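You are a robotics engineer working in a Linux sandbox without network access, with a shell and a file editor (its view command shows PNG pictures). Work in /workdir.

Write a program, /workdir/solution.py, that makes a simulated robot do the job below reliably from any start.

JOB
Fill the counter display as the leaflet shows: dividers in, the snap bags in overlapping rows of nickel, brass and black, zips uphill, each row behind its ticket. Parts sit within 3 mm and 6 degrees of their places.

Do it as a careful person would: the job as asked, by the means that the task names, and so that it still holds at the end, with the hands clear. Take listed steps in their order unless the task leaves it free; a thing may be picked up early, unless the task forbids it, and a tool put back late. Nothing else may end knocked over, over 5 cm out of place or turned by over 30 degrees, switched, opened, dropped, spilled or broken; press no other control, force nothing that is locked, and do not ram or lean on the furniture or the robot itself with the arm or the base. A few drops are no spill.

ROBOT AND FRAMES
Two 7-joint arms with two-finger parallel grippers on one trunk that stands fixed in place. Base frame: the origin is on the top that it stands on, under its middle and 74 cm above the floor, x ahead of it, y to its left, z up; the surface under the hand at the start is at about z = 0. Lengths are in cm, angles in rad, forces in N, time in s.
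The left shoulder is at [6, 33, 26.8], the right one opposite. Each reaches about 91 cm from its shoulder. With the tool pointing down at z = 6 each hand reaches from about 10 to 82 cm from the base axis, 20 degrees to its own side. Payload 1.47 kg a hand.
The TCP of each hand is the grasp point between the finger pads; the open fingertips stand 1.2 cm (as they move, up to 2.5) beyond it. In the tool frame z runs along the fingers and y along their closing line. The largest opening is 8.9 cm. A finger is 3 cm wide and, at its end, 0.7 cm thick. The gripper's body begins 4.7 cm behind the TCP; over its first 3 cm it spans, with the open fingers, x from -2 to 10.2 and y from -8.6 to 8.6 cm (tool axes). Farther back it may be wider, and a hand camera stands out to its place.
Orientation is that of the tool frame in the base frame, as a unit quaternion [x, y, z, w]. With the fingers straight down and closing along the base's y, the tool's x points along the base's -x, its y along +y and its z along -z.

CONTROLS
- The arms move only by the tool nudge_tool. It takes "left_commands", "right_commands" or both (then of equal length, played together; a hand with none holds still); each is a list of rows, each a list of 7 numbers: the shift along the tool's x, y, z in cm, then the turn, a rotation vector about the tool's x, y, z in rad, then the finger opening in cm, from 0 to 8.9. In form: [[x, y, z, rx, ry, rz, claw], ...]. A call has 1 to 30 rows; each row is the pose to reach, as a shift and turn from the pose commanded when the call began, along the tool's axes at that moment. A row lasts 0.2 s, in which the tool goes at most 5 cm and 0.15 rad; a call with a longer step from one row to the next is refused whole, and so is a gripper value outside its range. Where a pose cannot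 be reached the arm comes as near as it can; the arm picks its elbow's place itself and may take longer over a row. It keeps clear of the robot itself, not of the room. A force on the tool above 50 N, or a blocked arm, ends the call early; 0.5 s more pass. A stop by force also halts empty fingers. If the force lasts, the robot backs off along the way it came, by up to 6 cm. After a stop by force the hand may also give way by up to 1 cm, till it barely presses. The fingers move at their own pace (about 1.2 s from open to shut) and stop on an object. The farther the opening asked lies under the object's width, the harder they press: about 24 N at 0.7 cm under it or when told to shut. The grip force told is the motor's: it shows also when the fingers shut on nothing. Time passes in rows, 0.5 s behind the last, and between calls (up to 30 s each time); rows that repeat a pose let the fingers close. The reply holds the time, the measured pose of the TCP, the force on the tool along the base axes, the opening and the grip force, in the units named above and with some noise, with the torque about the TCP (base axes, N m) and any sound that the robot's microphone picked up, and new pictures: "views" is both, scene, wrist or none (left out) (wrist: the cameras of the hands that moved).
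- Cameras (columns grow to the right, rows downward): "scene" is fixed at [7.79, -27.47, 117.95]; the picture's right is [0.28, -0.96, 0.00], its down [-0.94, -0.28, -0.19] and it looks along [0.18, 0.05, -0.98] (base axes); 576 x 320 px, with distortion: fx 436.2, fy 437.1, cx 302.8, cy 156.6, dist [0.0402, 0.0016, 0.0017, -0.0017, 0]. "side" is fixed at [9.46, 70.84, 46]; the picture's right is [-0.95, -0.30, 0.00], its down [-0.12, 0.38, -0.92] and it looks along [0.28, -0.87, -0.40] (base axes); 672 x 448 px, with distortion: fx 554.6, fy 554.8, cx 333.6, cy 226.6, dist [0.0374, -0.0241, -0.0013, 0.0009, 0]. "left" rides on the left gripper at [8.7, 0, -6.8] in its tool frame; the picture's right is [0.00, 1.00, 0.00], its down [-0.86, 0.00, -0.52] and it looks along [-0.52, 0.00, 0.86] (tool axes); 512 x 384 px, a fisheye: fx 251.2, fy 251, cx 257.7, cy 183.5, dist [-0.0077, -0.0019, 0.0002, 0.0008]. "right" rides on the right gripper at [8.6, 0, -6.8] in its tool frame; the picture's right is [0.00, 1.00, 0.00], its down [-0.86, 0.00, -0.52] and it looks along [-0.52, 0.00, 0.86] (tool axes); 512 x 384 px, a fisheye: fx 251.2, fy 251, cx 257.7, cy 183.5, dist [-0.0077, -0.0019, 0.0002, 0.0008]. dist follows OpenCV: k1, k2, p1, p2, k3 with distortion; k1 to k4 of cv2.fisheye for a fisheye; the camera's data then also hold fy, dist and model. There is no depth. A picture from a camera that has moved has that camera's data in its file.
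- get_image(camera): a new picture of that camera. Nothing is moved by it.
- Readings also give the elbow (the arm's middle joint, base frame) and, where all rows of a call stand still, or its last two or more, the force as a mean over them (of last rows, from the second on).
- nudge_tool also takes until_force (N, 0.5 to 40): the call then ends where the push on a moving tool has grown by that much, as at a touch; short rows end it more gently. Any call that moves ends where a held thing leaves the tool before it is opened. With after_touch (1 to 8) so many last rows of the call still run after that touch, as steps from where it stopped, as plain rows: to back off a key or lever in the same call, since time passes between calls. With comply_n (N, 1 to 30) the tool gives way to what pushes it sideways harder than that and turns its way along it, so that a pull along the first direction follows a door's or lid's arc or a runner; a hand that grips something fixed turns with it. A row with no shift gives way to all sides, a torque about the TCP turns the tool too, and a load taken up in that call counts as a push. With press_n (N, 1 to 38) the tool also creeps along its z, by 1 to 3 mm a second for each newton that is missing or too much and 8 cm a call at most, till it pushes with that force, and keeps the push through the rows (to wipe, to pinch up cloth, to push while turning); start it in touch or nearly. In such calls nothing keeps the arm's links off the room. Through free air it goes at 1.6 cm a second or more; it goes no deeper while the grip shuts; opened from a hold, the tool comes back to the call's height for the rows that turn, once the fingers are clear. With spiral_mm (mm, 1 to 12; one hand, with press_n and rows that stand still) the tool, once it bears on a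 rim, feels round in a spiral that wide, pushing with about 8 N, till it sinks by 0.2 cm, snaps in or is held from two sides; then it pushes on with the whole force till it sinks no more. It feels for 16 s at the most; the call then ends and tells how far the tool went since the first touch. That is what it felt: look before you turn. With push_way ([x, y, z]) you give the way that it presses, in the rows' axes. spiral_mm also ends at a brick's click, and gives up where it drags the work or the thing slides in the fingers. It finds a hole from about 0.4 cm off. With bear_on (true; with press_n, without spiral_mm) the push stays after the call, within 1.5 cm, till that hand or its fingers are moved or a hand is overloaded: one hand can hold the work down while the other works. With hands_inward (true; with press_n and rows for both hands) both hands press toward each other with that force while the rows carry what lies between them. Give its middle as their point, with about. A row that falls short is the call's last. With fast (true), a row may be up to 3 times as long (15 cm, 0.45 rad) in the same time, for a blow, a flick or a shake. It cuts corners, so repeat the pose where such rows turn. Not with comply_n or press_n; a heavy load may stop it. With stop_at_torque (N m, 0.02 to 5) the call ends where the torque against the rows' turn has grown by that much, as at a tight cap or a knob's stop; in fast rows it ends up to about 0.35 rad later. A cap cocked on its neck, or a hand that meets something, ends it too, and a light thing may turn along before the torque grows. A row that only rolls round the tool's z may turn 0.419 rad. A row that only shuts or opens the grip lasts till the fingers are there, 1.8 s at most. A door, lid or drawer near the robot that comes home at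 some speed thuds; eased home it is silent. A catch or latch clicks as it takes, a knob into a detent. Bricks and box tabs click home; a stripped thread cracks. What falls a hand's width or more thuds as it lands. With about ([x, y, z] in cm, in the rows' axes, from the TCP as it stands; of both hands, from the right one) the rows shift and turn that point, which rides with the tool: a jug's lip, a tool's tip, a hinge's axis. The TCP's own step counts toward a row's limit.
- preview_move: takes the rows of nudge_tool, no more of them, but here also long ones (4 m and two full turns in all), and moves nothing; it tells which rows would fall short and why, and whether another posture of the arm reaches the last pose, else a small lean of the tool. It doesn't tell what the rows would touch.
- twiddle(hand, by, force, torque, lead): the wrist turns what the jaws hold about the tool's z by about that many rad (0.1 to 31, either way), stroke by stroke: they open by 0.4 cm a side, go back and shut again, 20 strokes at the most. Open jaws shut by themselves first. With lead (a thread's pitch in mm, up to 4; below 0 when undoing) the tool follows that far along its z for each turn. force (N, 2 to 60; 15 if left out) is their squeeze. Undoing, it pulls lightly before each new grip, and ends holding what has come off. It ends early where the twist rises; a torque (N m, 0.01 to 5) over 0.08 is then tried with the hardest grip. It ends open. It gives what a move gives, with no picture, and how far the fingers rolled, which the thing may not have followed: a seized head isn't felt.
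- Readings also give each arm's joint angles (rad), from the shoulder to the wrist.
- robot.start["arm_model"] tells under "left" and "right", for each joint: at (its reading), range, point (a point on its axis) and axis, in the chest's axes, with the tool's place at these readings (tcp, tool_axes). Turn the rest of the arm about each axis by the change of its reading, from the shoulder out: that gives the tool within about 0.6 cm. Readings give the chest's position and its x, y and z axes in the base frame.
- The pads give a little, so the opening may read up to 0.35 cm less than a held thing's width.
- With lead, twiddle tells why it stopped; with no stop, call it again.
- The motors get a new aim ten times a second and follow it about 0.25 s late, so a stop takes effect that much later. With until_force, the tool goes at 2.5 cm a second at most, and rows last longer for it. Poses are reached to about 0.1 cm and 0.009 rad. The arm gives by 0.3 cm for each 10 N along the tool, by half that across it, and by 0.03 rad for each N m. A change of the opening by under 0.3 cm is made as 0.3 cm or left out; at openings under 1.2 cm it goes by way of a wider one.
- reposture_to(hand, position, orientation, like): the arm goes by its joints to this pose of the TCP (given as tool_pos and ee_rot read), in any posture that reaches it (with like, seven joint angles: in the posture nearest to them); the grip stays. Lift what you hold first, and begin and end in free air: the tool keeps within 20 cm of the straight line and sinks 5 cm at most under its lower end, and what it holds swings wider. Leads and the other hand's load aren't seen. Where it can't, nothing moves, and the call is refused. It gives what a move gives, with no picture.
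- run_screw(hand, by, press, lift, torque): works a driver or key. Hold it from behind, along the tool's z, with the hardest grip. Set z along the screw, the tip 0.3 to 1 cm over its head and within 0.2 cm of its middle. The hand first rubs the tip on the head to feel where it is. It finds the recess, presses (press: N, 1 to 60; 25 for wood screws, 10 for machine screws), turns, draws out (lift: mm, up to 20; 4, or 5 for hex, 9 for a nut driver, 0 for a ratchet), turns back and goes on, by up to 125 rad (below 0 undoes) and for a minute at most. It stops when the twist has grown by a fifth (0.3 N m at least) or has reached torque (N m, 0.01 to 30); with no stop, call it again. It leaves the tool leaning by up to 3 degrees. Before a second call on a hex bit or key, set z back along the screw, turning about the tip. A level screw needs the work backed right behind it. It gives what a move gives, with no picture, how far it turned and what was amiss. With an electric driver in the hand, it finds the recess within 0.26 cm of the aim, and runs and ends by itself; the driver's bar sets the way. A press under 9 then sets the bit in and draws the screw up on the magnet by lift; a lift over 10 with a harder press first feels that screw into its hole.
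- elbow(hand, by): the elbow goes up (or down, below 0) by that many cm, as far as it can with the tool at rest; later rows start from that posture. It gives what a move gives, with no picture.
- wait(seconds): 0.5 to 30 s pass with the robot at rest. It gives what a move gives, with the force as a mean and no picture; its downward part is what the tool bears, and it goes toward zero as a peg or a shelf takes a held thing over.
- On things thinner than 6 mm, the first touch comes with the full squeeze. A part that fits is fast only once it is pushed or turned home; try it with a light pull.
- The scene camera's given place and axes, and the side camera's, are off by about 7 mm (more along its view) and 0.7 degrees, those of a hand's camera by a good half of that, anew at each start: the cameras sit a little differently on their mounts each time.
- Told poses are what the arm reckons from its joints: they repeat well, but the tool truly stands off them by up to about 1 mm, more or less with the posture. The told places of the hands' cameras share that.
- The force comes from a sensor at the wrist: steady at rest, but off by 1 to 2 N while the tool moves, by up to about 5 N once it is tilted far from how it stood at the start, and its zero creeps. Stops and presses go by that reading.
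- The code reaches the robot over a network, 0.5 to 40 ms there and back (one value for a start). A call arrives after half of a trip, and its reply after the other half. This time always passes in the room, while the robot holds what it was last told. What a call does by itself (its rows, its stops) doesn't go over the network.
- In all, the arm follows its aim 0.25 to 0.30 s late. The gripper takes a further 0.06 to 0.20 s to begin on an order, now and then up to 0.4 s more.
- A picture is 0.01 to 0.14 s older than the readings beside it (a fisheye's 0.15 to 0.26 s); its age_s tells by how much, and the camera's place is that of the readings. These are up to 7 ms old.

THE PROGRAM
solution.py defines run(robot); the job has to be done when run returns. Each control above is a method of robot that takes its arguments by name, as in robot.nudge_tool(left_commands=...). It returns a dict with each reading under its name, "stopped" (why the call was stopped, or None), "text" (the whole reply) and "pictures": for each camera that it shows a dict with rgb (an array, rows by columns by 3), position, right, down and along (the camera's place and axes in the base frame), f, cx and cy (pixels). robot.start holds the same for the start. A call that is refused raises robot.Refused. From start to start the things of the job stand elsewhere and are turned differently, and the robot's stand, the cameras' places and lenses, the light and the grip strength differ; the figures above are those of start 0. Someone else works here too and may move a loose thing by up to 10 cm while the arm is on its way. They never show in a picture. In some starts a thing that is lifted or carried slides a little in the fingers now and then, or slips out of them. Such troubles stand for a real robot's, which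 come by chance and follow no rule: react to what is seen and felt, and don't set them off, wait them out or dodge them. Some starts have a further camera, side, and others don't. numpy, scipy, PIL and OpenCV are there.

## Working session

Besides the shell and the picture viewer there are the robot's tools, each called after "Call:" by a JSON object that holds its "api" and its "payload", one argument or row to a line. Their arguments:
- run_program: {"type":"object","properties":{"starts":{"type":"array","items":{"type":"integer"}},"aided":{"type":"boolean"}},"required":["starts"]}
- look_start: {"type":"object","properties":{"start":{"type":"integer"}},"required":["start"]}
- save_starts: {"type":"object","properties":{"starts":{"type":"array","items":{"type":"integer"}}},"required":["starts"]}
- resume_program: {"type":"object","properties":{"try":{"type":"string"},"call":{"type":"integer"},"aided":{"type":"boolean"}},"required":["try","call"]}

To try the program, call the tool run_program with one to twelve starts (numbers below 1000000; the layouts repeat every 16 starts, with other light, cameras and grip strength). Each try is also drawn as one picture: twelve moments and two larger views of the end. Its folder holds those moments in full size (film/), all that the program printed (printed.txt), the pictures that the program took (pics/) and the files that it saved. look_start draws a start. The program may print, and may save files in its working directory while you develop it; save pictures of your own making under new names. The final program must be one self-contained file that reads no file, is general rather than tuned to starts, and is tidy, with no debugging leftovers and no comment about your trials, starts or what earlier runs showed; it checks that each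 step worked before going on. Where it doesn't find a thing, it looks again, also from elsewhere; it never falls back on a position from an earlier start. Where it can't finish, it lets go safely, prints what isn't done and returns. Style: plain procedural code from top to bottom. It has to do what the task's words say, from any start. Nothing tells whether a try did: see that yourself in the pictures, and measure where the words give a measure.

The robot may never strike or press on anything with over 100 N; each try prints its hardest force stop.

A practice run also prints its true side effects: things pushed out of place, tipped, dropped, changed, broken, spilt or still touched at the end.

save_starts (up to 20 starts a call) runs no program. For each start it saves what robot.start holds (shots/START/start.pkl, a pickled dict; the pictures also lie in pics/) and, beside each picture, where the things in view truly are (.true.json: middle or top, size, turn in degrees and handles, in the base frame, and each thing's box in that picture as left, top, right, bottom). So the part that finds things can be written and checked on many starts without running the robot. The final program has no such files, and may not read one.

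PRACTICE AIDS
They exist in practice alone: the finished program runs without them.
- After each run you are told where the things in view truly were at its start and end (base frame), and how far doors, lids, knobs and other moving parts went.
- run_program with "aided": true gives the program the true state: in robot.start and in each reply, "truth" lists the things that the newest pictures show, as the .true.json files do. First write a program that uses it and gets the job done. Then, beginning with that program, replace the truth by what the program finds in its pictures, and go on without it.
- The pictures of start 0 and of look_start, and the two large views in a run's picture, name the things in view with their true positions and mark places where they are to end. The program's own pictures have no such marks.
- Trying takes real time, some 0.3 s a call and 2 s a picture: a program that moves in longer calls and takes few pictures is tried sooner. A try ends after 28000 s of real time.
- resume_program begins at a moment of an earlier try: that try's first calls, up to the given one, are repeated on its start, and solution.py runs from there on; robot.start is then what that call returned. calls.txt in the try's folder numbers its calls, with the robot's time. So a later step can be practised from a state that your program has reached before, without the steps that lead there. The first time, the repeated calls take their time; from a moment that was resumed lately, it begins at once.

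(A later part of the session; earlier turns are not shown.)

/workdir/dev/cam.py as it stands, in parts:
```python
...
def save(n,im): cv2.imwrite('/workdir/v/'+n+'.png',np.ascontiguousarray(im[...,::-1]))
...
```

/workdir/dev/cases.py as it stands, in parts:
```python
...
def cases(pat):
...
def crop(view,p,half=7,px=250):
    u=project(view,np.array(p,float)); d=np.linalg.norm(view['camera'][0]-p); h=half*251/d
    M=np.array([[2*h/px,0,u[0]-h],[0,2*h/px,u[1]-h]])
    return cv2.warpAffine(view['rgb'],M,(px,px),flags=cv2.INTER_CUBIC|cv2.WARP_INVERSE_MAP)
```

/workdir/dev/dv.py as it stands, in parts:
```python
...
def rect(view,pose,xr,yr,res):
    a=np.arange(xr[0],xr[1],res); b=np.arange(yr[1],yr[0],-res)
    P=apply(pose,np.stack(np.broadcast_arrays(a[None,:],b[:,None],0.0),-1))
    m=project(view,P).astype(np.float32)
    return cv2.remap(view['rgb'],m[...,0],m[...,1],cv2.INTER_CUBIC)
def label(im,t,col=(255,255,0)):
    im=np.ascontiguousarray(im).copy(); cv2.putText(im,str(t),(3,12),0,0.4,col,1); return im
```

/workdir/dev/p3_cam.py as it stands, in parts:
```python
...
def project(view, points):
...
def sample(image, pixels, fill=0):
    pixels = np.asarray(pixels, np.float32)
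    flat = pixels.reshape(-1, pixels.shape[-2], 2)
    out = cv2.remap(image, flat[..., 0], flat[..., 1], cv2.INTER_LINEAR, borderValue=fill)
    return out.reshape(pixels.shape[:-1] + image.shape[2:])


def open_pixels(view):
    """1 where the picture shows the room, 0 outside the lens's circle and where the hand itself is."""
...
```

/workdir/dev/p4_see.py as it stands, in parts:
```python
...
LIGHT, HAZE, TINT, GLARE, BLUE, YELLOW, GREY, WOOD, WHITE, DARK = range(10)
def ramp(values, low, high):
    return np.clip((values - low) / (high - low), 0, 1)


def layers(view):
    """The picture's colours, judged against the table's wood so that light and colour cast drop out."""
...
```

```bash
cd /workdir; sed -n 380,720p dev/p5_job.py
```

```text
        pose = shifted(st['aim'][hand], (pose[0][2] - st['aim'][hand][0][2]) * Z)
        st['dropped'] = flat_pose(*pose[0][:2], 0)
    lower(st, hand, pose, 4)
    let_go(st, hand, load['release'])


def put_back(st):
    """Put the load, if there is one, back where it came from."""
    try:
        if st['load']:
            back, edgewise = st['load']['from'], st['load']['kind'] != 'bag' and st['load']['release'] > 3
            set_down(st, st['working'], back)
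            st['dropped'] = st['dropped'] or (flat_pose(*back[0][:2], 0) if edgewise else None)
    except Setback:
        pass


def relay(st, part, source, targets):
    """Carry a bag to a bare place from which it can be taken to a target. Returns its new pose, or None."""
    places = [pose for kind, pose in st['emptied'] if kind['kind'] == 'bag' and apart(pose[0], source[0]) > 9]
    for place in sorted(places, key=lambda p: apart(p[0], source[0])):
        ends = [(0, chain(invert(st['display']), pose)) for pose in (place, turned(place, np.pi))
                if choose(st, part, pose, targets)]
        plan = choose(st, part, source, ends, HANDS)
        view = plan and look_any(st, place[0], 22)
        if view and bare(view, place) > 0.93:
            hold, place = pick(st, part, source, plan), chain(st['display'], plan[3])
            note('  relay to', place[0])  #dbg
            set_down(st, plan[0], chain(place, invert(hold)))
            return place
    return None


def drag(st, part, source, targets):
    """Draw a bag, with the fingertips on it, to where there is room to grasp it. Returns its new pose, or None."""
    goals = [shifted(source, length * way) for length in (4, 6.5) for way in RING]
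    goals.sort(key=lambda goal: -bare(st['view'], goal) - 0.05 * min(clearance(goal[0] + Z, tall_solids(st)), 9))
    presses = [grip_on(heading, pitch, (0, 0, 1.7), 2.42) for pitch in (0, 0.12, 0.3, -0.3)
               for heading in np.arange(8) * np.pi / 4]
    for goal in [goal for goal in goals[:12] if choose(st, part, goal, targets)][:5] or goals[:2]:
        for hand, press in ((hand, press) for hand in (st['main'], other(st['main'])) for press in presses):
            at = chain(source, press)
            options = postures(st, hand, [shifted(at, HOVER * Z), at, chain(goal, press)], 0.0)
            if options:
                take_over(st, hand)
                set_gap(st, hand, 0.0)
                if travel(st, hand, shifted(at, HOVER * Z), options):
                    lower(st, hand, shifted(at, -0.6 * Z), 3)
                    slide(st, hand, shifted(st['aim'][hand], -0.2 * Z))
                    note('  drag', goal[0] - source[0], st['aim'][hand][0] - at[0], st['now'][hand + '_contact_force'])  #dbg
                    slide(st, hand, shifted(st['aim'][hand], goal[0] - source[0]), 0.5)
                    note('  dragged', st['now'][hand + '_contact_force'])  #dbg
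                    let_go(st, hand, 0.0)
                    return goal
    return None


# ---------------------------------------------------------------- things that have fallen

def find_fallen(st, part, place):
    """The pose of a part that lies near a place, on the table or on top of something, or None."""
    shape, top = part['fallen'], look_any(st, place, 30)
    seated = [apply(st['display'], spot[0]) for kind, spot in st['done']
              if kind['kind'] == part['kind'] == 'bag' and COLOUR[kind['finish']] == COLOUR[part['finish']]]
    found = top and search([top], shape['pattern'], flat_pose(*place[:2], 0, 2), 16, 0.2, shape['yaws'], tall_solids(st), 8)
    found = [(score - apart(pose[0], place) / 50, pose) for score, pose in found or []
             if score > 0.4 and all(apart(pose[0], spot) > 3.2 for spot in seated)]
    note('  stray?', ['%.2f (%.0f,%.0f)' % (s, *p[0][:2]) for s, p in found])  #dbg
    for _, rough in sorted(found, key=lambda f: -f[0])[:3]:
        views = [look_any(st, rough[0], 21, yaw_of(rough[1]) + side * np.pi / 2 + np.array([0, -0.4, 0.4]), -0.1)
                 for side in (-1, 1)]
        pose = measure_fallen(part, [top] + [view for view in views if view], rough)
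        if pose:
            return pose
    return None


def measure_fallen(part, views, rough):
    """A fallen part's place, height and, for a plate, tilt from several pictures, or None if they don't agree on it."""
    shape = part['fallen']
    levels = [search(views, shape['pattern'], shifted(rough, rise_by * Z), 2, 0.1, degrees(-9, 9, 3))[0]
              for rise_by in np.arange(-1.8, 4.5, 0.4)]
    score, pose = max(levels, key=lambda f: f[0])
    note('  stray level %.2f' % score, pose[0], np.degrees(yaw_of(pose[1])).round())  #dbg
    if part['kind'] == 'bag':
        return pose if score > 0.4 else None
    fits = [fit(views, chain(pose, (0 * Z, turn(X, roll))), shape['edges'], (8, 5, 3, 2), (1, 1, 1, 0.4, 0.2, 0.1))
            for roll in (0, -0.45, 0.45)]
    pose, share, count = max(fits, key=lambda f: f[1])
    note('  stray fit %.2f %d' % (share, count), pose[0], pose[1][:, 2], np.degrees(yaw_of(pose[1])).round(), headline(views, pose), headline(views, turned(pose, np.pi)), truth_list(part))  #dbg
    if part['kind'] == 'ticket' and headline(views, turned(pose, np.pi)) > headline(views, pose):
        pose = turned(pose, np.pi)
    return pose if share > 0.55 and count >= 20 else None


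def pinches(st, part, pose):
    """Ways to pinch a fallen part with no wall or divider between the fingers, as (hand, tool's pose, postures)."""
    span = part['fallen']['span']
    swept = corners(np.linspace(-1.5, 1.5, 7), np.linspace(-span / 2 - 1.5, span / 2 + 1.5, 40), (fingertip(span),))
    walls = [placed(st['display'], wall) for wall in DISPLAY_SOLIDS[1:5]]
    walls += [placed(chain(st['display'], spot), kind['solid']) for kind, spot in st['done'] if kind['kind'] != 'bag']
    ways = []
    for penalty, grip in part['fallen']['pinches']:
        at = chain(pose, grip)
        while clearance(apply(at, swept), walls) < 0.05:
            at, penalty = shifted(at, 0.1 * Z), penalty + 0.6
        for hand in HANDS:
            options = reach_for(st, hand, at, span + 1.4, 5.6)
            if options:
                ways.append((penalty + options[0][0] + 2 * (hand != st['main']) + part['failures'] * st['dice'].random(),
                             hand, at, options))
    return [way[1:] for way in sorted(ways, key=lambda w: w[0])]


def pinch(st, part, pose, hand, at, options):
    """Take hold of a fallen part by two opposite edges and lift it."""
    span = part['fallen']['span']
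    take_over(st, hand)
    set_gap(st, hand, span + 1.4)
    approach(st, hand, at, options)
    short = lower(st, hand, at, 4)
    if short > 0.05:
        slide(st, hand, shifted(st['aim'][hand], (fingertip(span) - fingertip(span + 1.4) - 0.12) * Z))
    if short > 1.6 or set_gap(st, hand, span - 0.5) < span - 0.33:
        note('  pinch missed', short, gap_now(st, hand))  #dbg
        let_go(st, hand, span + 1.4)
        raise Setback(f"the fingers missed the {part['name']}")
    note('  pinched', short, gap_now(st, hand), st['now'][hand + '_grip_force'], st['now'][hand + '_contact_force'])  #dbg
    points = apply(chain(invert(at), pose), part['fallen']['pattern'][0])
    take_up(st, {**part, 'release': span + 1.0}, hand, points, st['aim'][hand])
    lift(st, hand)


def backed(pose):
    return chain(pose, (-9 * Z, np.eye(3)))


def plan_meeting(st, part, giver, grip, targets):
    """Where the hands can meet with a plate between them, as (the giver's pose, the other hand's plan, its pose)."""
    best, least = None, np.inf
    for x, y, yaw in ((x, y, yaw) for x in (32, 40, 25) for y in (0, -10, 10) for yaw in (0, -0.5, 0.5)):
        plate = np.array([x, y, 16.0]), turn(Z, yaw + np.pi * (giver == 'left')) @ turn(X, np.pi / 4)
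        offer, upright = chain(plate, grip), chain(plate, part['fallen']['upright'])
        gives = postures(st, giver, [backed(offer), offer], part['fallen']['span'] + 1.4)
        plan = gives and gives[0][0] < least and choose(st, part, upright, targets, [other(giver)])
        takes = plan and postures(st, plan[0], [backed(chain(upright, plan[1])), chain(upright, plan[1])], 4.0)
        if takes and gives[0][0] + takes[0][0] < least:
            best, least = (offer, plan, chain(upright, plan[1])), gives[0][0] + takes[0][0]
        if least < 1:
            break
    return best


def beside_other(st, hand, move):
    """Make a move of one hand while the other stays where it is."""
    joints = joints_now(st, other(hand))
    tool, pivots, _ = forward(st['arms'][other(hand)], joints)
    st['tall'].append(solid(np.r_[apply(tool, hand_points(gap_now(st, other(hand)))), pivots[3:] + 5 * Z, pivots[3:] - 5 * Z]))
    st['working'], index = hand, len(st['tall']) - 1
    done = move()
    del st['tall'][index]
    return done


def hand_over(st, part, giver, offer, plan, take):
    """Pass a plate that is pinched by its edges to the other hand, which takes it by its faces."""
    taker, load = plan[0], st['load']
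    if not travel(st, giver, offer, postures(st, giver, [offer, backed(offer)], gap_now(st, giver))):
        raise Setback(f"the {giver} hand can't get there")
    st['load'], st['dropped'] = None, flat_pose(*offer[0][:2], 0)
    set_gap(st, taker, 4.0)
    options = postures(st, taker, [backed(take), take], 4.0)
    near = beside_other(st, taker, lambda: travel(st, taker, backed(take), options))
    taken = near and slide(st, taker, take, 0.8) and grasp(st, part, taker)
    note('  hand-over', near, taken, gap_now(st, taker), st['now'][taker + '_contact_force'], truth_snap(st, taker, part))  #dbg
    keeper, leaver = (taker, giver) if taken else (giver, taker)
    set_gap(st, leaver, load['release'] if taken else 4.0)
    if near:
        slide(st, leaver, backed(st['aim'][leaver]), 1.5)
    beside_other(st, leaver, lambda: park(st, leaver))
    st['working'] = keeper
    if not taken:
        st['load'] = load
        raise Setback(f"the {taker} hand can't take the {part['name']} over")
    homes = [pose for kind, pose in st['emptied'] if kind['name'] == part['name']] or [chain(st['display'], plan[3])]
    take_up(st, part, taker, apply(invert(plan[1]), part['points']), chain(homes[-1], plan[1]))


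def stand_up(st, part, pose, targets):
    """Bring a fallen plate to one of the targets, by way of both hands. Returns that target."""
    for giver, at, options in pinches(st, part, pose):
        grip = min((grip for _, grip in part['fallen']['pinches']),
                   key=lambda g: apart(apply(pose, g[0]), at[0]) + np.abs(pose[1] @ g[1] - at[1]).sum())
        meeting = other(giver) in st['hands'] and plan_meeting(st, part, giver, grip, targets)
        if meeting:
            taker, grip, _, target = meeting[1]
            if taker not in st['calibrated']:
                calibrate_hand(st, taker)
            pinch(st, part, pose, giver, at, options)
            hand_over(st, part, giver, *meeting)
            deliver(st, part, taker, invert(grip), target)
            return target
    raise Setback(f"the fallen {part['name']} is out of reach")


def take_back(st, part, pose):
    """Lift a bag off whatever it has fallen on and lay it where a bag has been. Returns its new pose."""
    places = [turned(place, half) for kind, place in st['emptied'][::-1] if kind['kind'] == 'bag' for half in (0, np.pi)]
    for hand, at, options in pinches(st, part, pose):
        for place in places:
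            back = chain(shifted(place, Z), chain(invert(pose), at))
            if apart(place[0], pose[0]) > 8 and reach_for(st, hand, back, 6.2, 5.6):
                pinch(st, part, pose, hand, at, options)
                set_down(st, hand, back)
                return place
    raise Setback(f"the fallen {part['name']} is out of reach")


# ---------------------------------------------------------------- the job

def sits_right(st, part, spot):
    """Whether a bag has come to rest on its spot. A plate has been felt to be home."""
    view = snap(st, st['working'])
    track_display(st, view, trust=0.5)
    expected = chain(st['display'], spot)
    if part['kind'] != 'bag':
        note('  seated TRUE', truth_in_display(part, spot))  #dbg
        return True
    score, pose = fit_pile(view, part, expected, 1.2, 14)
    shift, rot = chain(invert(expected), pose)
    note('  misfit %.2f' % score, shift, np.degrees(rotvec(rot)), 'TRUE', truth_in_display(part, spot))  #dbg
    return score > 0.25 and abs(shift[0]) < 0.65 and abs(shift[1] - 0.35) < 0.8 and abs(yaw_of(rot)) < 0.22


def attempt(st, part, targets):
    """Take a part one step on from where it is thought to be. Returns the target that it is now on, or None."""
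    fallen = st['dropped'] and find_fallen(st, part, st['dropped'][0])
    if fallen and part['kind'] == 'bag' and fallen[0][2] < 1.5:
        part['near'], fallen = level(fallen), None
    source = None if fallen else inspect(st, part, part['near'])
    if not (source or st['dropped'] or part['kind'] == 'bag'):
        fallen = find_fallen(st, part, part['near'][0])
    st['dropped'] = fallen and level(fallen)
    if fallen and part['kind'] == 'bag':
        part['near'] = take_back(st, part, fallen)
        return None
    if fallen:
        return stand_up(st, part, fallen, targets)
    part['near'] = source
    if not source:
        return None
    if part['kind'] == 'ticket' and source[1][:, 1] @ source[0] < 0:
        source = turned(source, np.pi)
    plan = choose(st, part, source, targets)
    note(part['name'], 'at', source[0], 'plan', plan and (plan[0], plan[1][1][:, 2], plan[2][0][1]))  #dbg
    if part['kind'] == 'bag' and (plan is None or part['failures'] % 4 == 3):
        part['near'] = (plan is None and relay(st, part, source, targets)) or drag(st, part, source, targets)
        return None
    if plan is None:
        part['near'] = None
        return None
    if plan[0] not in st['calibrated']:
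        calibrate_hand(st, plan[0])
    deliver(st, part, plan[0], pick(st, part, source, plan), plan[3])
    return plan[3]


def fill(st, part, spots):
    """Fetch a part and put it on one of the spots, given as (cost, pose in the display's frame)."""
    targets = [(cost, chain(spot, (part['lead'] * Y, np.eye(3)))) for cost, spot in spots]
    part['failures'], st['dropped'] = 0, None
    for guess in guesses(st, part):
        part['near'], limit = guess, min(part['failures'] + 8, MOST_FAILURES)
        while part['near'] and part['failures'] < limit:
            try:
                target = attempt(st, part, targets)
                if target:
                    spot = chain(target, (-part['lead'] * Y, np.eye(3)))
                    if sits_right(st, part, spot):
                        st['done'].append((part, spot))
                        return
                    st['dropped'] = level(chain(st['display'], spot))
            except Setback as reason:
                note('SETBACK', reason)  #dbg
                if 'slipped' in str(reason): after_slip(st, part)  #dbg
                put_back(st)
            part['failures'] += bool(part['near'])
        if part['failures'] == MOST_FAILURES:
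            break
    raise Setback(f"no {part['name']} can be found and brought to its place")


def bag_spot(finish, tier):
    rot = turn(X, SLOPE)
    return np.array([LANE_X[finish], RAMP_Y[tier], FLOOR_Z]) + rot @ [0, 3.5, 0.12], rot


def begin(robot):
    start = robot.start
    st = {'robot': robot, 'now': start, 'arms': {h: read_arm(start, h) for h in HANDS}, 'tall': [], 'done': [],
          'display': None, 'hands': HANDS, 'refused': [], 'emptied': [], 'calibrated': [], 'surveyed': False, 'working': None, 'load': None, 'dropped': None,
          'gap': dict.fromkeys(HANDS, 8.9), 'mount': {h: np.zeros(6) for h in HANDS}, 'dice': np.random.default_rng(0)}
    st['aim'] = {h: pose_now(st, h) for h in HANDS}
    st['lens'] = {h: chain(invert(st['aim'][h]), make_view(start['pictures'][h])['told']) for h in HANDS}
    st['stand'] = stand_solids(st)
    return st


def divider_spots(st):
    free = [x for x in (-SLOT_X, SLOT_X) if all(abs(spot[0][0] - x) > 1 for _, spot in st['done'])]
    return [(0, flat_pose(x, 0.9, yaw, 0.2)) for x in free for yaw in (np.pi / 2, -np.pi / 2)]


def ticket_spots(finish):
    return [(4 * half, flat_pose(LANE_X[finish], POCKET_Y, half * np.pi, 0.2)) for half in (0, 1)]


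def run(robot):
    st = begin(robot)
    watch(st)  #dbg
    try:
        survey(st)
        for _ in range(2):
            fill(st, divider(), divider_spots(st))
        for tier in (2, 1, 0):
            for finish in FINISHES:
                fill(st, bag(finish, tier), [(0, bag_spot(finish, tier))])
        for finish in ('brass', 'black', 'nickel'):
            fill(st, ticket(finish), ticket_spots(finish))
        park(st, st['working'])
    except Setback as reason:
        print('Not finished:', reason)
    finally:  #dbg
        finish_log(st)  #dbg
```

```bash
cd /workdir; cat dev/t43.py dev/cases.py dev/dbg.py dev/x_data.py dev/dv.py dev/build.sh dev/rep.sh
```

```text
from cases import *
from t42 import TR, DR
def lying2(rim, colour, layer, sign):
    starts = np.c_[rim, np.zeros(len(rim))]
    ways = np.roll(starts, -1, 0) - starts
    lengths = np.linalg.norm(ways, axis=1)
    edges = np.vstack([edge(start + 0.05 * way, start + 0.95 * way, sign * np.cross(Z, way) / length, layer, round(np.sqrt(6 * length)))
                       for start, way, length in zip(starts, ways, lengths)])
    border, inward = (edges[:, :3] + edges[:, 3:6]) / 2, sign * edges[:, 6:9]
    return {'pattern': pattern(*[(border + d * inward, colour, 0.5 * np.sign(d)) for d in (-0.8, -0.22, 0.22, 0.8)]), 'edges': edges}
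def match(views, template, shifts, rots):
    points, kinds, weights = template
    cloud = points @ rots.transpose(0, 2, 1) + shifts[:, None]
    values = np.array([values_at(view, kinds[0], cloud) for view in views])
    mean = np.nansum(values, 0) / np.maximum(np.isfinite(values).sum(0), 2)
    return mean @ weights + np.minimum(cloud[:, weights > 0, 2].min(1) + 0.1, 0)
def locate(views, template, place, dice):
    spots = place * [1, 1, 0] + dice.normal(size=(400, 500, 3)) * [7, 7, 0] + dice.uniform(0, 6, (400, 500, 1)) * Z
    colour = np.nan_to_num([values_at(view, template[1][0], spots) for view in views], nan=0.4).mean(0)
    shifts = dice.choice(spots[colour >= min(0.6, np.quantile(colour, 0.999))], 12000)
    yaw, roll, spin = dice.uniform(-np.pi, np.pi, (3, len(shifts)))
    rots = turn(Z, yaw) @ turn(X, roll) @ turn(Z, np.pi / 2 * (spin > 2))
    scores, arms = match(views, template, shifts, rots), np.abs(template[0]).max(0)[[1, 0, 0]]
    for keep, size in zip(np.geomspace(900, 100, 120).astype(int), np.geomspace(0.9, 0.07, 120)):
        order = np.argsort(-scores)[:4 * keep]
        crowd = np.tril(cdist(shifts[order], shifts[order]) < 1.5).sum(1)
        best = order[np.argsort(0.06 * np.log(crowd) - scores[order])[:keep]]
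        shifts, rots, scores = shifts[best], rots[best], scores[best]
        steps = dice.normal(size=(keep, 6)) * size * (dice.random((keep, 6)) < 0.5)
        tries = shifts + steps[:, :3], rots @ Rotation.from_rotvec(steps[:, 3:] / arms).as_matrix()
        new = match(views, template, *tries)
        better = new > scores
        shifts[better], rots[better], scores[better] = tries[0][better], tries[1][better], new[better]
    found = []
    for i in np.argsort(-scores):
        if all(np.linalg.norm(shifts[i] - pose[0]) > 1.5 for _, pose in found):
            found.append((scores[i], (shifts[i], rots[i] @ turn(Y, np.pi * (rots[i][2, 2] < 0)))))
    return found
from scipy.spatial.distance import cdist
def ink(views, pose):
    band = corners(np.linspace(-2.3, 2.3, 30), np.linspace(0.65, 1.2, 4), (0,))
    out=[]
    for view in views:
        word, blank = (values_at(view, LIGHT, apply(pose, band * [1, side, 1])) for side in (1, -1))
        way = view['camera'][0] - pose[0]; face = abs(pose[1][:, 2] @ way) / np.linalg.norm(way)
        if np.isfinite(word + blank).all() and face > 0.3: out.append((np.mean(word) / np.mean(blank) - 1, word.std() / word.mean(), blank.std() / blank.mean()))
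    return np.median(out, 0) if out else np.zeros(3)
SH = {'divider': lying2(DR, WHITE, LIGHT, 1), 'nickel': lying2(TR, GREY, TINT, 1), 'brass': lying2(TR, YELLOW, HAZE, -1), 'black': lying2(TR, DARK, LIGHT, -1)}
def one(c):
    dice = np.random.default_rng(0)
    fin = c['name'].split()[0]; V = c['V'][1:]; S = SH[fin]
    if fin == 'black':
        for v in V: l = layers(v); l[DARK] = np.maximum(l[DARK] * (1 - l[BLUE]), l[GREY] * ramp(ndimage.grey_opening(l[LIGHT], 5), 0.7, 0.55))
    t0 = time.time(); F = locate(V, S['pattern'], c['place'], dice)
    out = ['%s %s %d %.1fs %s' % (c['run'], c['name'], len(V), time.time() - t0, [(t['centre'], t['yaw'], t['tilt']) for t in c['T']])]
    for k, (s, p) in enumerate(F[:8]):
        if s < 0.35: continue
        if fin != 'divider':
            p = max((p, turned(p, np.pi)), key=lambda p: ink(V, p)[1])
        q, share, count = fit(V, p, S['edges'], (4, 3, 2), (0.3, 0.3, 0.3, 0.15, 0.08, 0.08))
        def err(p):
            mid = apply(p, [0, 0.9 * (fin == 'divider'), 0]); t = min(c['T'], key=lambda t: np.linalg.norm(mid - t['centre']))
            return np.linalg.norm(mid - t['centre']), 'err %s tilt %.0f yaw %.0f' % ((mid - t['centre']).round(2), np.degrees(np.arccos(p[1][2, 1])), np.degrees(yaw_of(p[1])))
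        I = ink(V, q).round(2)
        if err(p)[0] < 0.8: out.append('  * #%d %.2f %s | %.2f %d %s %s' % (k, s, err(p)[1], share, count, err(q)[1], I))
        elif share > 0.45: out.append('    #%d %.2f d=%.1f | %.2f %d %s' % (k, s, err(p)[0], share, count, I))
    return '\n'.join(out)
if __name__ == '__main__':
    import multiprocessing as mp
    C = [c for c in cases(sys.argv[1]) if len(sys.argv) <= 2 or c['odd']]
    for r in mp.Pool(4).imap(one, C): print(r)
from dv import *
def cases(pat):
    out=[]
    for d in sorted(glob.glob('/workdir/runs/%s*'%pat)):
        if not os.path.exists(d+'/cases.pkl'): continue
        L=pickle.load(open(d+'/log.pkl','rb')); S=pickle.load(open(d+'/st.pkl','rb'))
        for c in pickle.load(open(d+'/cases.pkl','rb')):
            key='row divider' if c['name']=='divider' else c['name']
            T=[t for t in c['truth'] if t['name']==key]
            if not T: continue
            c['T']=T; c['run']=d.split('/')[-1]; c['V']=[L[i]['view'] for i in c['views']]; c['st']=S; c['display']=L[c['views'][0]]['display']
            c['odd']=[t for t in T if t['tilt']>7 or abs(t['centre'][2]-(2.7 if key=='row divider' else 2.2))>0.15 and abs(t['centre'][2]-2.9)>0.01]
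            out.append(c)
    return out
def crop(view,p,half=7,px=250):
    u=project(view,np.array(p,float)); d=np.linalg.norm(view['camera'][0]-p); h=half*251/d
    M=np.array([[2*h/px,0,u[0]-h],[0,2*h/px,u[1]-h]])
    return cv2.warpAffine(view['rgb'],M,(px,px),flags=cv2.INTER_CUBIC|cv2.WARP_INVERSE_MAP)


import pickle, time
np.set_printoptions(suppress=True, linewidth=220, precision=2, floatmode='fixed')
LOG = []; TR = {'last': [], 'all': {}, 'st': None}; OUT = []
def note(*a):
    st = TR['st']
    OUT.append('[%d|%.0f] ' % (len(LOG) - 1, st['now']['time_s'] if st else 0) + ' '.join(str(x) for x in a))
    open('notes.txt', 'a').write(OUT[-1] + '\n')
def truth_pose(t):
    return flat_pose(*t['centre'][:2], np.radians(t['yaw']), t['centre'][2])
def _match(part):
    key = {'divider': 'row divider', 'bag': '%s snap bag' % part['finish'], 'ticket': '%s ticket' % part['finish']}[part['kind']]
    return [t for t in TR['last'] if t['name'] == key]
def truth_error(part, pose):
    T = _match(part)
    if not T: return ''
    t = min(T, key=lambda t: apart(t['centre'], pose[0])); P = truth_pose(t)
    if part['kind'] == 'divider': P = turned(P, np.pi / 2)
    d = chain(invert(P), pose)
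    return 'err %s %.1f' % (d[0][:2], np.degrees(wrap(yaw_of(d[1]), np.pi)))
def truth_in_display(part, spot):
    T = _match(part); D = [t for t in TR['last'] if t['name'] == 'counter display']
    if not T or not D: return ''
    D = level(truth_pose(D[0]))
    if abs(wrap(yaw_of(D[1]) - yaw_of(TR['st']['display'][1]))) < 0.02: D = flat_pose(*D[0][:2], yaw_of(TR['st']['display'][1]))
    t = min(T, key=lambda t: apart(apply(invert(D), t['centre']), spot[0])); d = chain(invert(D), truth_pose(t))
    return '%s yaw %.0f tilt %s' % (d[0], np.degrees(yaw_of(d[1])), t['tilt'])
def truth_held(part, expected):
    T = _match(part)
    if not T: return ''
    mid = apply(expected, {'divider': [0, 0, 2.7], 'ticket': [0, 0, 2.2], 'bag': [0, 1.0, 0.9]}[part['kind']])
    t = min(T, key=lambda t: np.linalg.norm(np.array(t['centre']) - mid))
    return '%s tilt %s' % ((np.array(t['centre']) - mid) @ expected[1], t['tilt'])
def watch(st):
    TR['st'] = st; robot = st['robot']; TR['t0'] = time.time()
    def wrapm(name):
        f = getattr(robot, name)
        def g(**k):
            try: r = f(**k)
            except robot.Refused as e:
                note('REFUSED', name, str(e)[:60], joints_now(st, k['hand']) if 'hand' in k else '', np.array(k.get('like', [])), np.array(k.get('position', []))); raise
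            if r.get('stopped') and 'as was asked' not in r['stopped']: note('STOP', name, r['stopped'][:200])
            for l in r.get('text', '').split('\n'):
                if ('short' in l and name != 'preview_move') or 'sound' in l.lower() or 'hear' in l.lower(): note('TEXT', l[:200])
            if name == 'get_image' and 'truth' in r: TR['last'] = r['truth']
            return r
        setattr(robot, name, g)
    for n in ('nudge_tool', 'reposture_to', 'get_image', 'wait', 'preview_move'): wrapm(n)
_snap = snap
def snap(st, hand):
    v = _snap(st, hand)
    LOG.append(dict(view={k: x for k, x in v.items()}, truth=TR['last'], told_tool=pose_now(st, hand), t=st['now']['time_s'], joints=joints_now(st, hand), display=st.get('display')))
    return v
def finish_log(st):
    keep = {k: v for k, v in st.items() if k not in ('robot', 'now', 'views', 'view')}
    pickle.dump(LOG, open('log.pkl', 'wb')); pickle.dump(keep, open('st.pkl', 'wb'))
    print('real %.0f s, %d pictures, %d done' % (time.time() - TR['t0'], len(LOG), len(st['done'])))
def after_slip(st, part):
    hand = st['working']
    note('SLIP', part['name'], 'tool', pose_now(st, hand)[0], 'lifts', len(st['emptied']))
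    st['robot'].wait(seconds=1.0)
    for cam in ('scene', hand):
        r = st['robot'].get_image(camera=cam)
        note('   after', cam, [(t['name'], t['centre'], t['yaw'], t['tilt']) for t in r.get('truth', []) if part['name'].split()[-1] in t['name'] and (part['finish'] or '') in t['name']])
def restore(robot, run, done, hand='right', gap=0.0, emptied=None):
    st = pickle.load(open('/workdir/runs/%s/st.pkl' % run, 'rb')); L = pickle.load(open('/workdir/runs/%s/log.pkl' % run, 'rb'))
    fresh = lambda p: divider() if p['kind'] == 'divider' else ticket(p['finish']) if p['kind'] == 'ticket' else bag(p['finish'])
    st.update(robot=robot, now=robot.start, load=None, refused=[], working=hand, done=[(fresh(p), s) for p, s in st['done'][:done]],
              emptied=[(fresh(p), s) for p, s in st['emptied'][:done if emptied is None else emptied]])
    st['aim'] = {h: pose_now(st, h) for h in HANDS}; st['gap'][hand] = gap; st['stand'] = stand_solids(st)
    st['display'] = [e for e in L if e['t'] <= robot.start['time_s'] + 6][-1]['display']
    st['views'] = [remount({k: v for k, v in e['view'].items() if k != 'layers'}, st['mount'][e['view']['hand']]) for e in L[:7]]
    watch(st)
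    return st
def truth_list(part):
    return [(t['centre'], t['yaw'], t['tilt']) for t in _match(part)]
def truth_snap(st, hand, part):
    st['robot'].get_image(camera=hand)
    return truth_list(part)
# dev harness: drop plates on purpose (in motion) and picture them
class Dropped(Exception): pass
_lift = lift
DROP = {'on': False}
def do_drop(st, hand):
    rng = DROP['rng']; shut = st['gap'][hand]; robot = st['robot']
    if rng.random() < 0.35:
        here = st['aim'][hand]; slide(st, hand, shifted(here, 1.5 * Z), 0.5); here = st['aim'][hand]
        goal = shifted(here, [rng.normal() * 0.15, rng.normal() * 0.15, 6.5]); step, k = 2.2, rng.integers(0, 3); mode = 'lift'
    else:
        _lift(st, hand); here = st['aim'][hand]
        way = (st['display'][0] - here[0]) * [1, 1, 0]; way = turn(Z, rng.normal() * 0.3) @ way / np.linalg.norm(way)
        step, k = rng.uniform(0.6, 3.0), rng.integers(0, 4); n = k + 3; mode = 'transit'
        goal = here[0] + way * step * n + Z * rng.uniform(0, 1), turn(Z, rng.uniform(-0.09, 0.09) * n * min(1, step / 1.5)) @ here[1]
    rows, _ = rows_to(st, hand, goal, step * 1.01)
    for r in rows[min(k, len(rows) - 1):]: r[6] = shut + 1.5
    note('DROP', mode, step, k, len(rows))
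    st['now'] = robot.nudge_tool(**{hand + '_commands': rows}); st['aim'][hand] = pose_now(st, hand)
    st['now'] = robot.nudge_tool(**{hand + '_commands': [[0, 0, 0, 0, 0, 0, shut + 1.5]]})
    st['now'] = robot.nudge_tool(**{hand + '_commands': [[0, 0, 0, 0, 0, 0, shut]]})
    st['aim'][hand] = pose_now(st, hand)
    return (st['aim'][hand][0] + here[0]) / 2
def lift(st, hand):
    if not DROP['on']: return _lift(st, hand)
    DROP['on'] = False; part = st['load']
    place = do_drop(st, hand) * [1, 1, 0]; st['load'] = None
    rise(st, hand, 12)
    first = len(LOG)
    look_any(st, place + 2 * Z, 30)
    for q in range(4):
        look_any(st, place + 2 * Z, 25, q * np.pi / 2 + np.array([0, -0.4, 0.4]), 0.0)
    st['robot'].get_image(camera='scene')
    CASES.append(dict(name=part['name'], place=place, views=list(range(first, len(LOG))), truth=TR['last'], source=st['emptied'][-1][1], done=len(st['done']), t=st['now']['time_s']))
    note('CASE', part['name'], place, truth_list(part))
    pickle.dump(CASES, open('cases.pkl', 'wb'))
    raise Dropped()
CASES = []
def drop_one(st, part, spots):
    DROP['on'] = True
    try: fill(st, part, spots)
    except Dropped: pass
    except Setback as reason: note('GAVE UP', reason)
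    DROP['on'] = False
def run(robot):
    st = begin(robot); watch(st)
    DROP['rng'] = np.random.default_rng(int(abs(robot.start['pictures']['scene']['position'][0] * 1000 + robot.start['left_tool_pos'][1] * 77)))
    try:
        survey(st)
        if MODE == 'div':
            for _ in range(2): drop_one(st, divider(), divider_spots(st))
        else:
            for _ in range(2): fill(st, divider(), divider_spots(st))
            for tier in (2, 1, 0):
                for finish in FINISHES: fill(st, bag(finish, tier), [(0, bag_spot(finish, tier))])
            for finish in DROP['rng'].permutation(FINISHES): drop_one(st, ticket(str(finish)), ticket_spots(str(finish)))
    except Setback as reason: note('GAVE UP', reason)
    finally:
        finish_log(st)
MOST_FAILURES = 4
import pickle,sys,glob,os,time
for f in ('p1_geom','p2_arm','p3_cam','p4_see','p5_job'):
    if os.path.exists(f'/workdir/dev/{f}.py'): exec(compile(open(f'/workdir/dev/{f}.py').read(),f,'exec'))
def note(*a): print(*a)
def truth_error(*a): return ""
truth_in_display=truth_held=truth_error
from cam import save,tile,up
np.set_printoptions(suppress=True,linewidth=200,precision=3)
def load(run): return pickle.load(open(glob.glob(f'/workdir/runs/{run}*/log.pkl')[0],'rb'))
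def rect(view,pose,xr,yr,res):
    a=np.arange(xr[0],xr[1],res); b=np.arange(yr[1],yr[0],-res)
    P=apply(pose,np.stack(np.broadcast_arrays(a[None,:],b[:,None],0.0),-1))
    m=project(view,P).astype(np.float32)
    return cv2.remap(view['rgb'],m[...,0],m[...,1],cv2.INTER_CUBIC)
def label(im,t,col=(255,255,0)):
    im=np.ascontiguousarray(im).copy(); cv2.putText(im,str(t),(3,12),0,0.4,col,1); return im
#!/bin/bash
cd /workdir/dev
if [ "$1" = final ]; then cat p1_geom.py p2_arm.py p3_cam.py p4_see.py p5_job.py | grep -v '#dbg$' > ../solution.py
else cat p1_geom.py p2_arm.py p3_cam.py p4_see.py p5_job.py dbg.py $2 > ../solution.py; fi
python3 -c "import ast;src=open('/workdir/solution.py').read();exec(compile(src,'s','exec'),{})" && wc -l ../solution.py
#!/bin/bash
# short report of runs
for d in /workdir/runs/$1*; do echo "== $d"; grep -E "SETBACK|SLIP|after |insert failed|TEXT|STOP reposture|calibrated|spiral|drag |relay|stray" $d/notes.txt | cut -c1-${2:-170}; echo "refused: $(grep -c REFUSED $d/notes.txt)"; done
```

```bash
cd /workdir/dev; cat > t44.py <<'E'
from cases import *
ims=[]
for c in cases(sys.argv[1]):
    for t in c['odd'][:2]:
        v=c['V'][0]
        h=13 if c['name']=='divider' else 8
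        ims.append(label(crop(v,t['centre'],h,260),'%s %s z%.1f t%d'%(c['run'][9:],c['name'][:6],t['centre'][2],t['tilt'])))
print(len(ims))
while len(ims)%5: ims.append(np.zeros_like(ims[0]))
save('odd'+sys.argv[1],np.vstack([np.hstack(ims[i:i+5]) for i in range(0,len(ims),5)]))
E
python3 t44.py 030; python3 t44.py 031; cat t42.py | head -12
```

```text
11
16
from cases import *
def rim_pattern(rim, colour):
    starts = np.c_[rim, np.zeros(len(rim))]
    ways = np.roll(starts, -1, 0) - starts
    lengths = np.linalg.norm(ways, axis=1)
    counts = np.ceil(lengths / (lengths.sum() / 22)).astype(int)
    border = np.vstack([s + np.outer((np.arange(n) + 0.5) / n, w) for s, w, n in zip(starts, ways, counts)])
    inward = np.repeat(np.cross(Z, ways) / lengths[:, None], counts, 0)
    return pattern(*[(border + d * inward, colour, 0.5 * np.sign(d)) for d in (-0.8, -0.22, 0.22, 0.8)])
def match(views, template, shifts, rots):
    points, kinds, weights = template
    cloud = points @ rots.transpose(0, 2, 1) + shifts[:, None]
```

View /workdir/v/odd030.png

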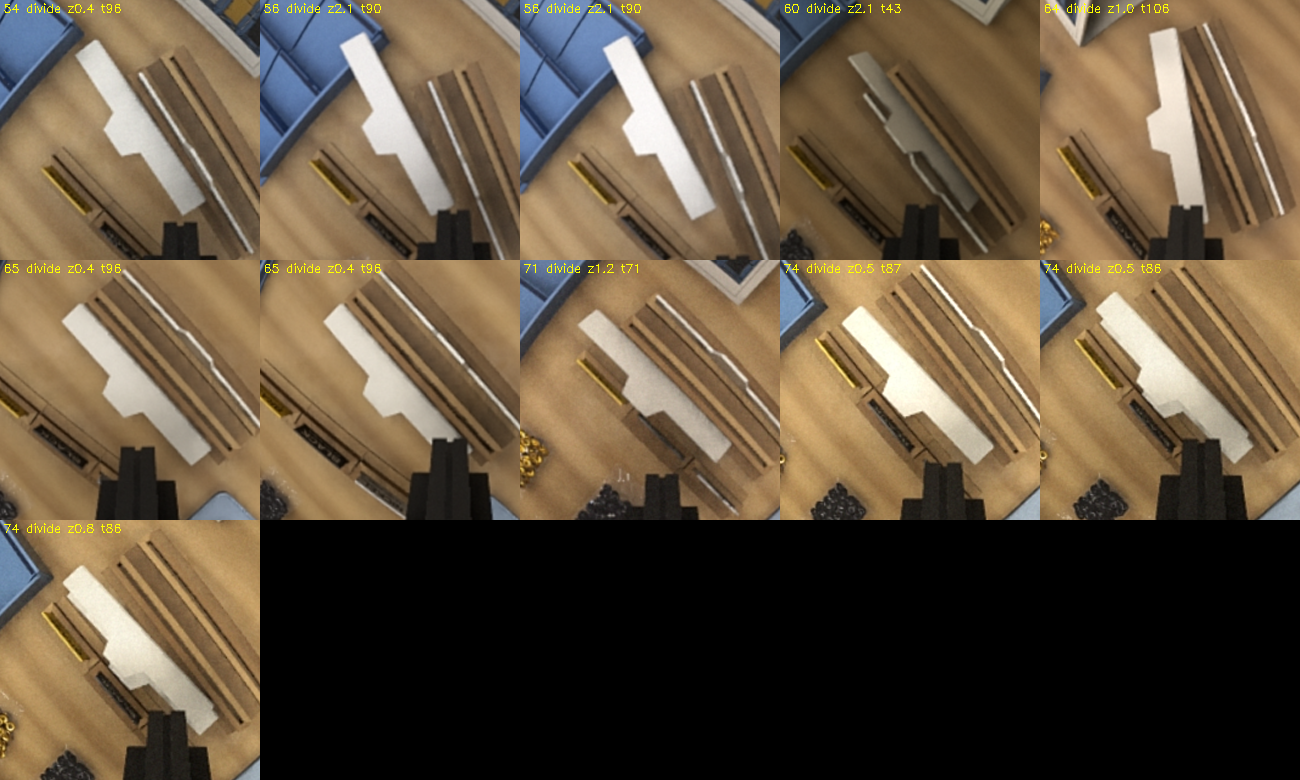

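View /workdir/v/odd031.png

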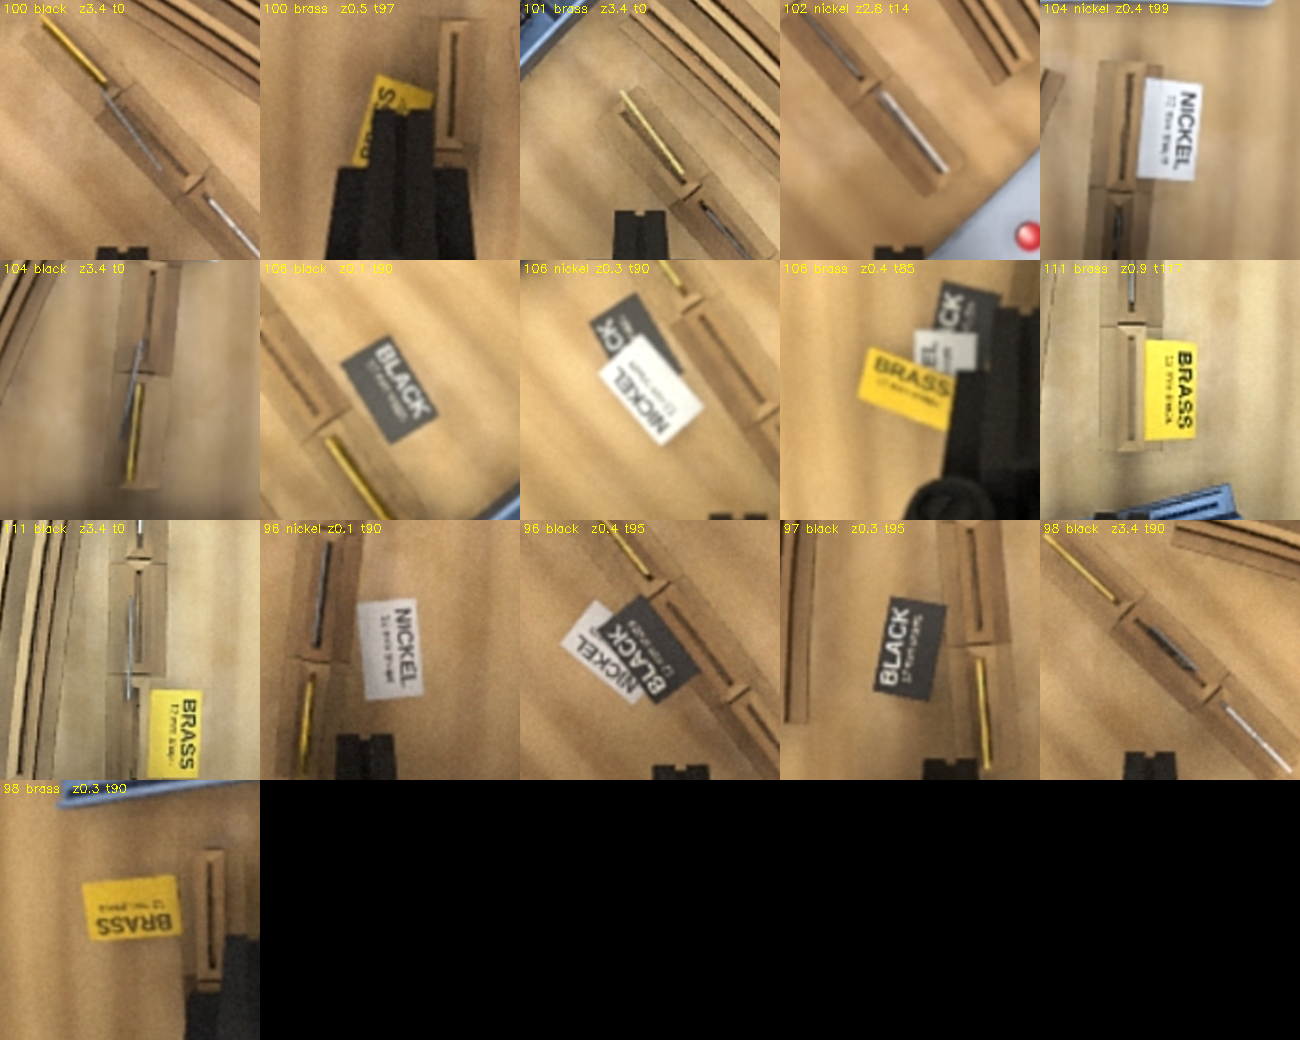

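```bash
cd /workdir/dev; cat > t45.py <<'E'
from cases import *
def bare_layer(view):
    l = layers(view)
    g = ndimage.gaussian_gradient_magnitude(np.log(l[LIGHT] + 0.02), 1.0)
    return (l[WOOD] * ramp(ndimage.grey_closing(g, 9), 0.016, 0.008)).astype(np.float32)
ims=[]
for c in cases('030')[:]+cases('031')[:]:
    for t in c['odd'][:1]:
        if t['tilt']<40: continue
        a=np.arange(-13,13,0.13)
        P=np.stack(np.broadcast_arrays(a[None,:]+t['centre'][0],-a[:,None]+t['centre'][1],0.1),-1)
        B=[]
        for v in c['V'][1:]:
            px=project(v,P); B.append(np.where(sample(open_pixels(v),px)>0.99,sample(bare_layer(v),px),0))
        B=np.sort(B,0)
        im=rect(c['V'][0],(np.array([*t['centre'][:2],0.1]),np.eye(3)),(-13,13),(-13,13),0.13)[:200,:200]
        m=np.dstack([B[-1],B[-2],B[-2]])[:200,:200]
        ims.append(np.vstack([label(im,c['run'][9:]),(m*255).astype(np.uint8)]))
ims=ims[:14]
while len(ims)%7: ims.append(np.zeros_like(ims[0]))
save('bare',np.vstack([np.hstack(ims[i:i+7]) for i in range(0,len(ims),7)]))
E
python3 t45.py
```

```text
(no output)
```

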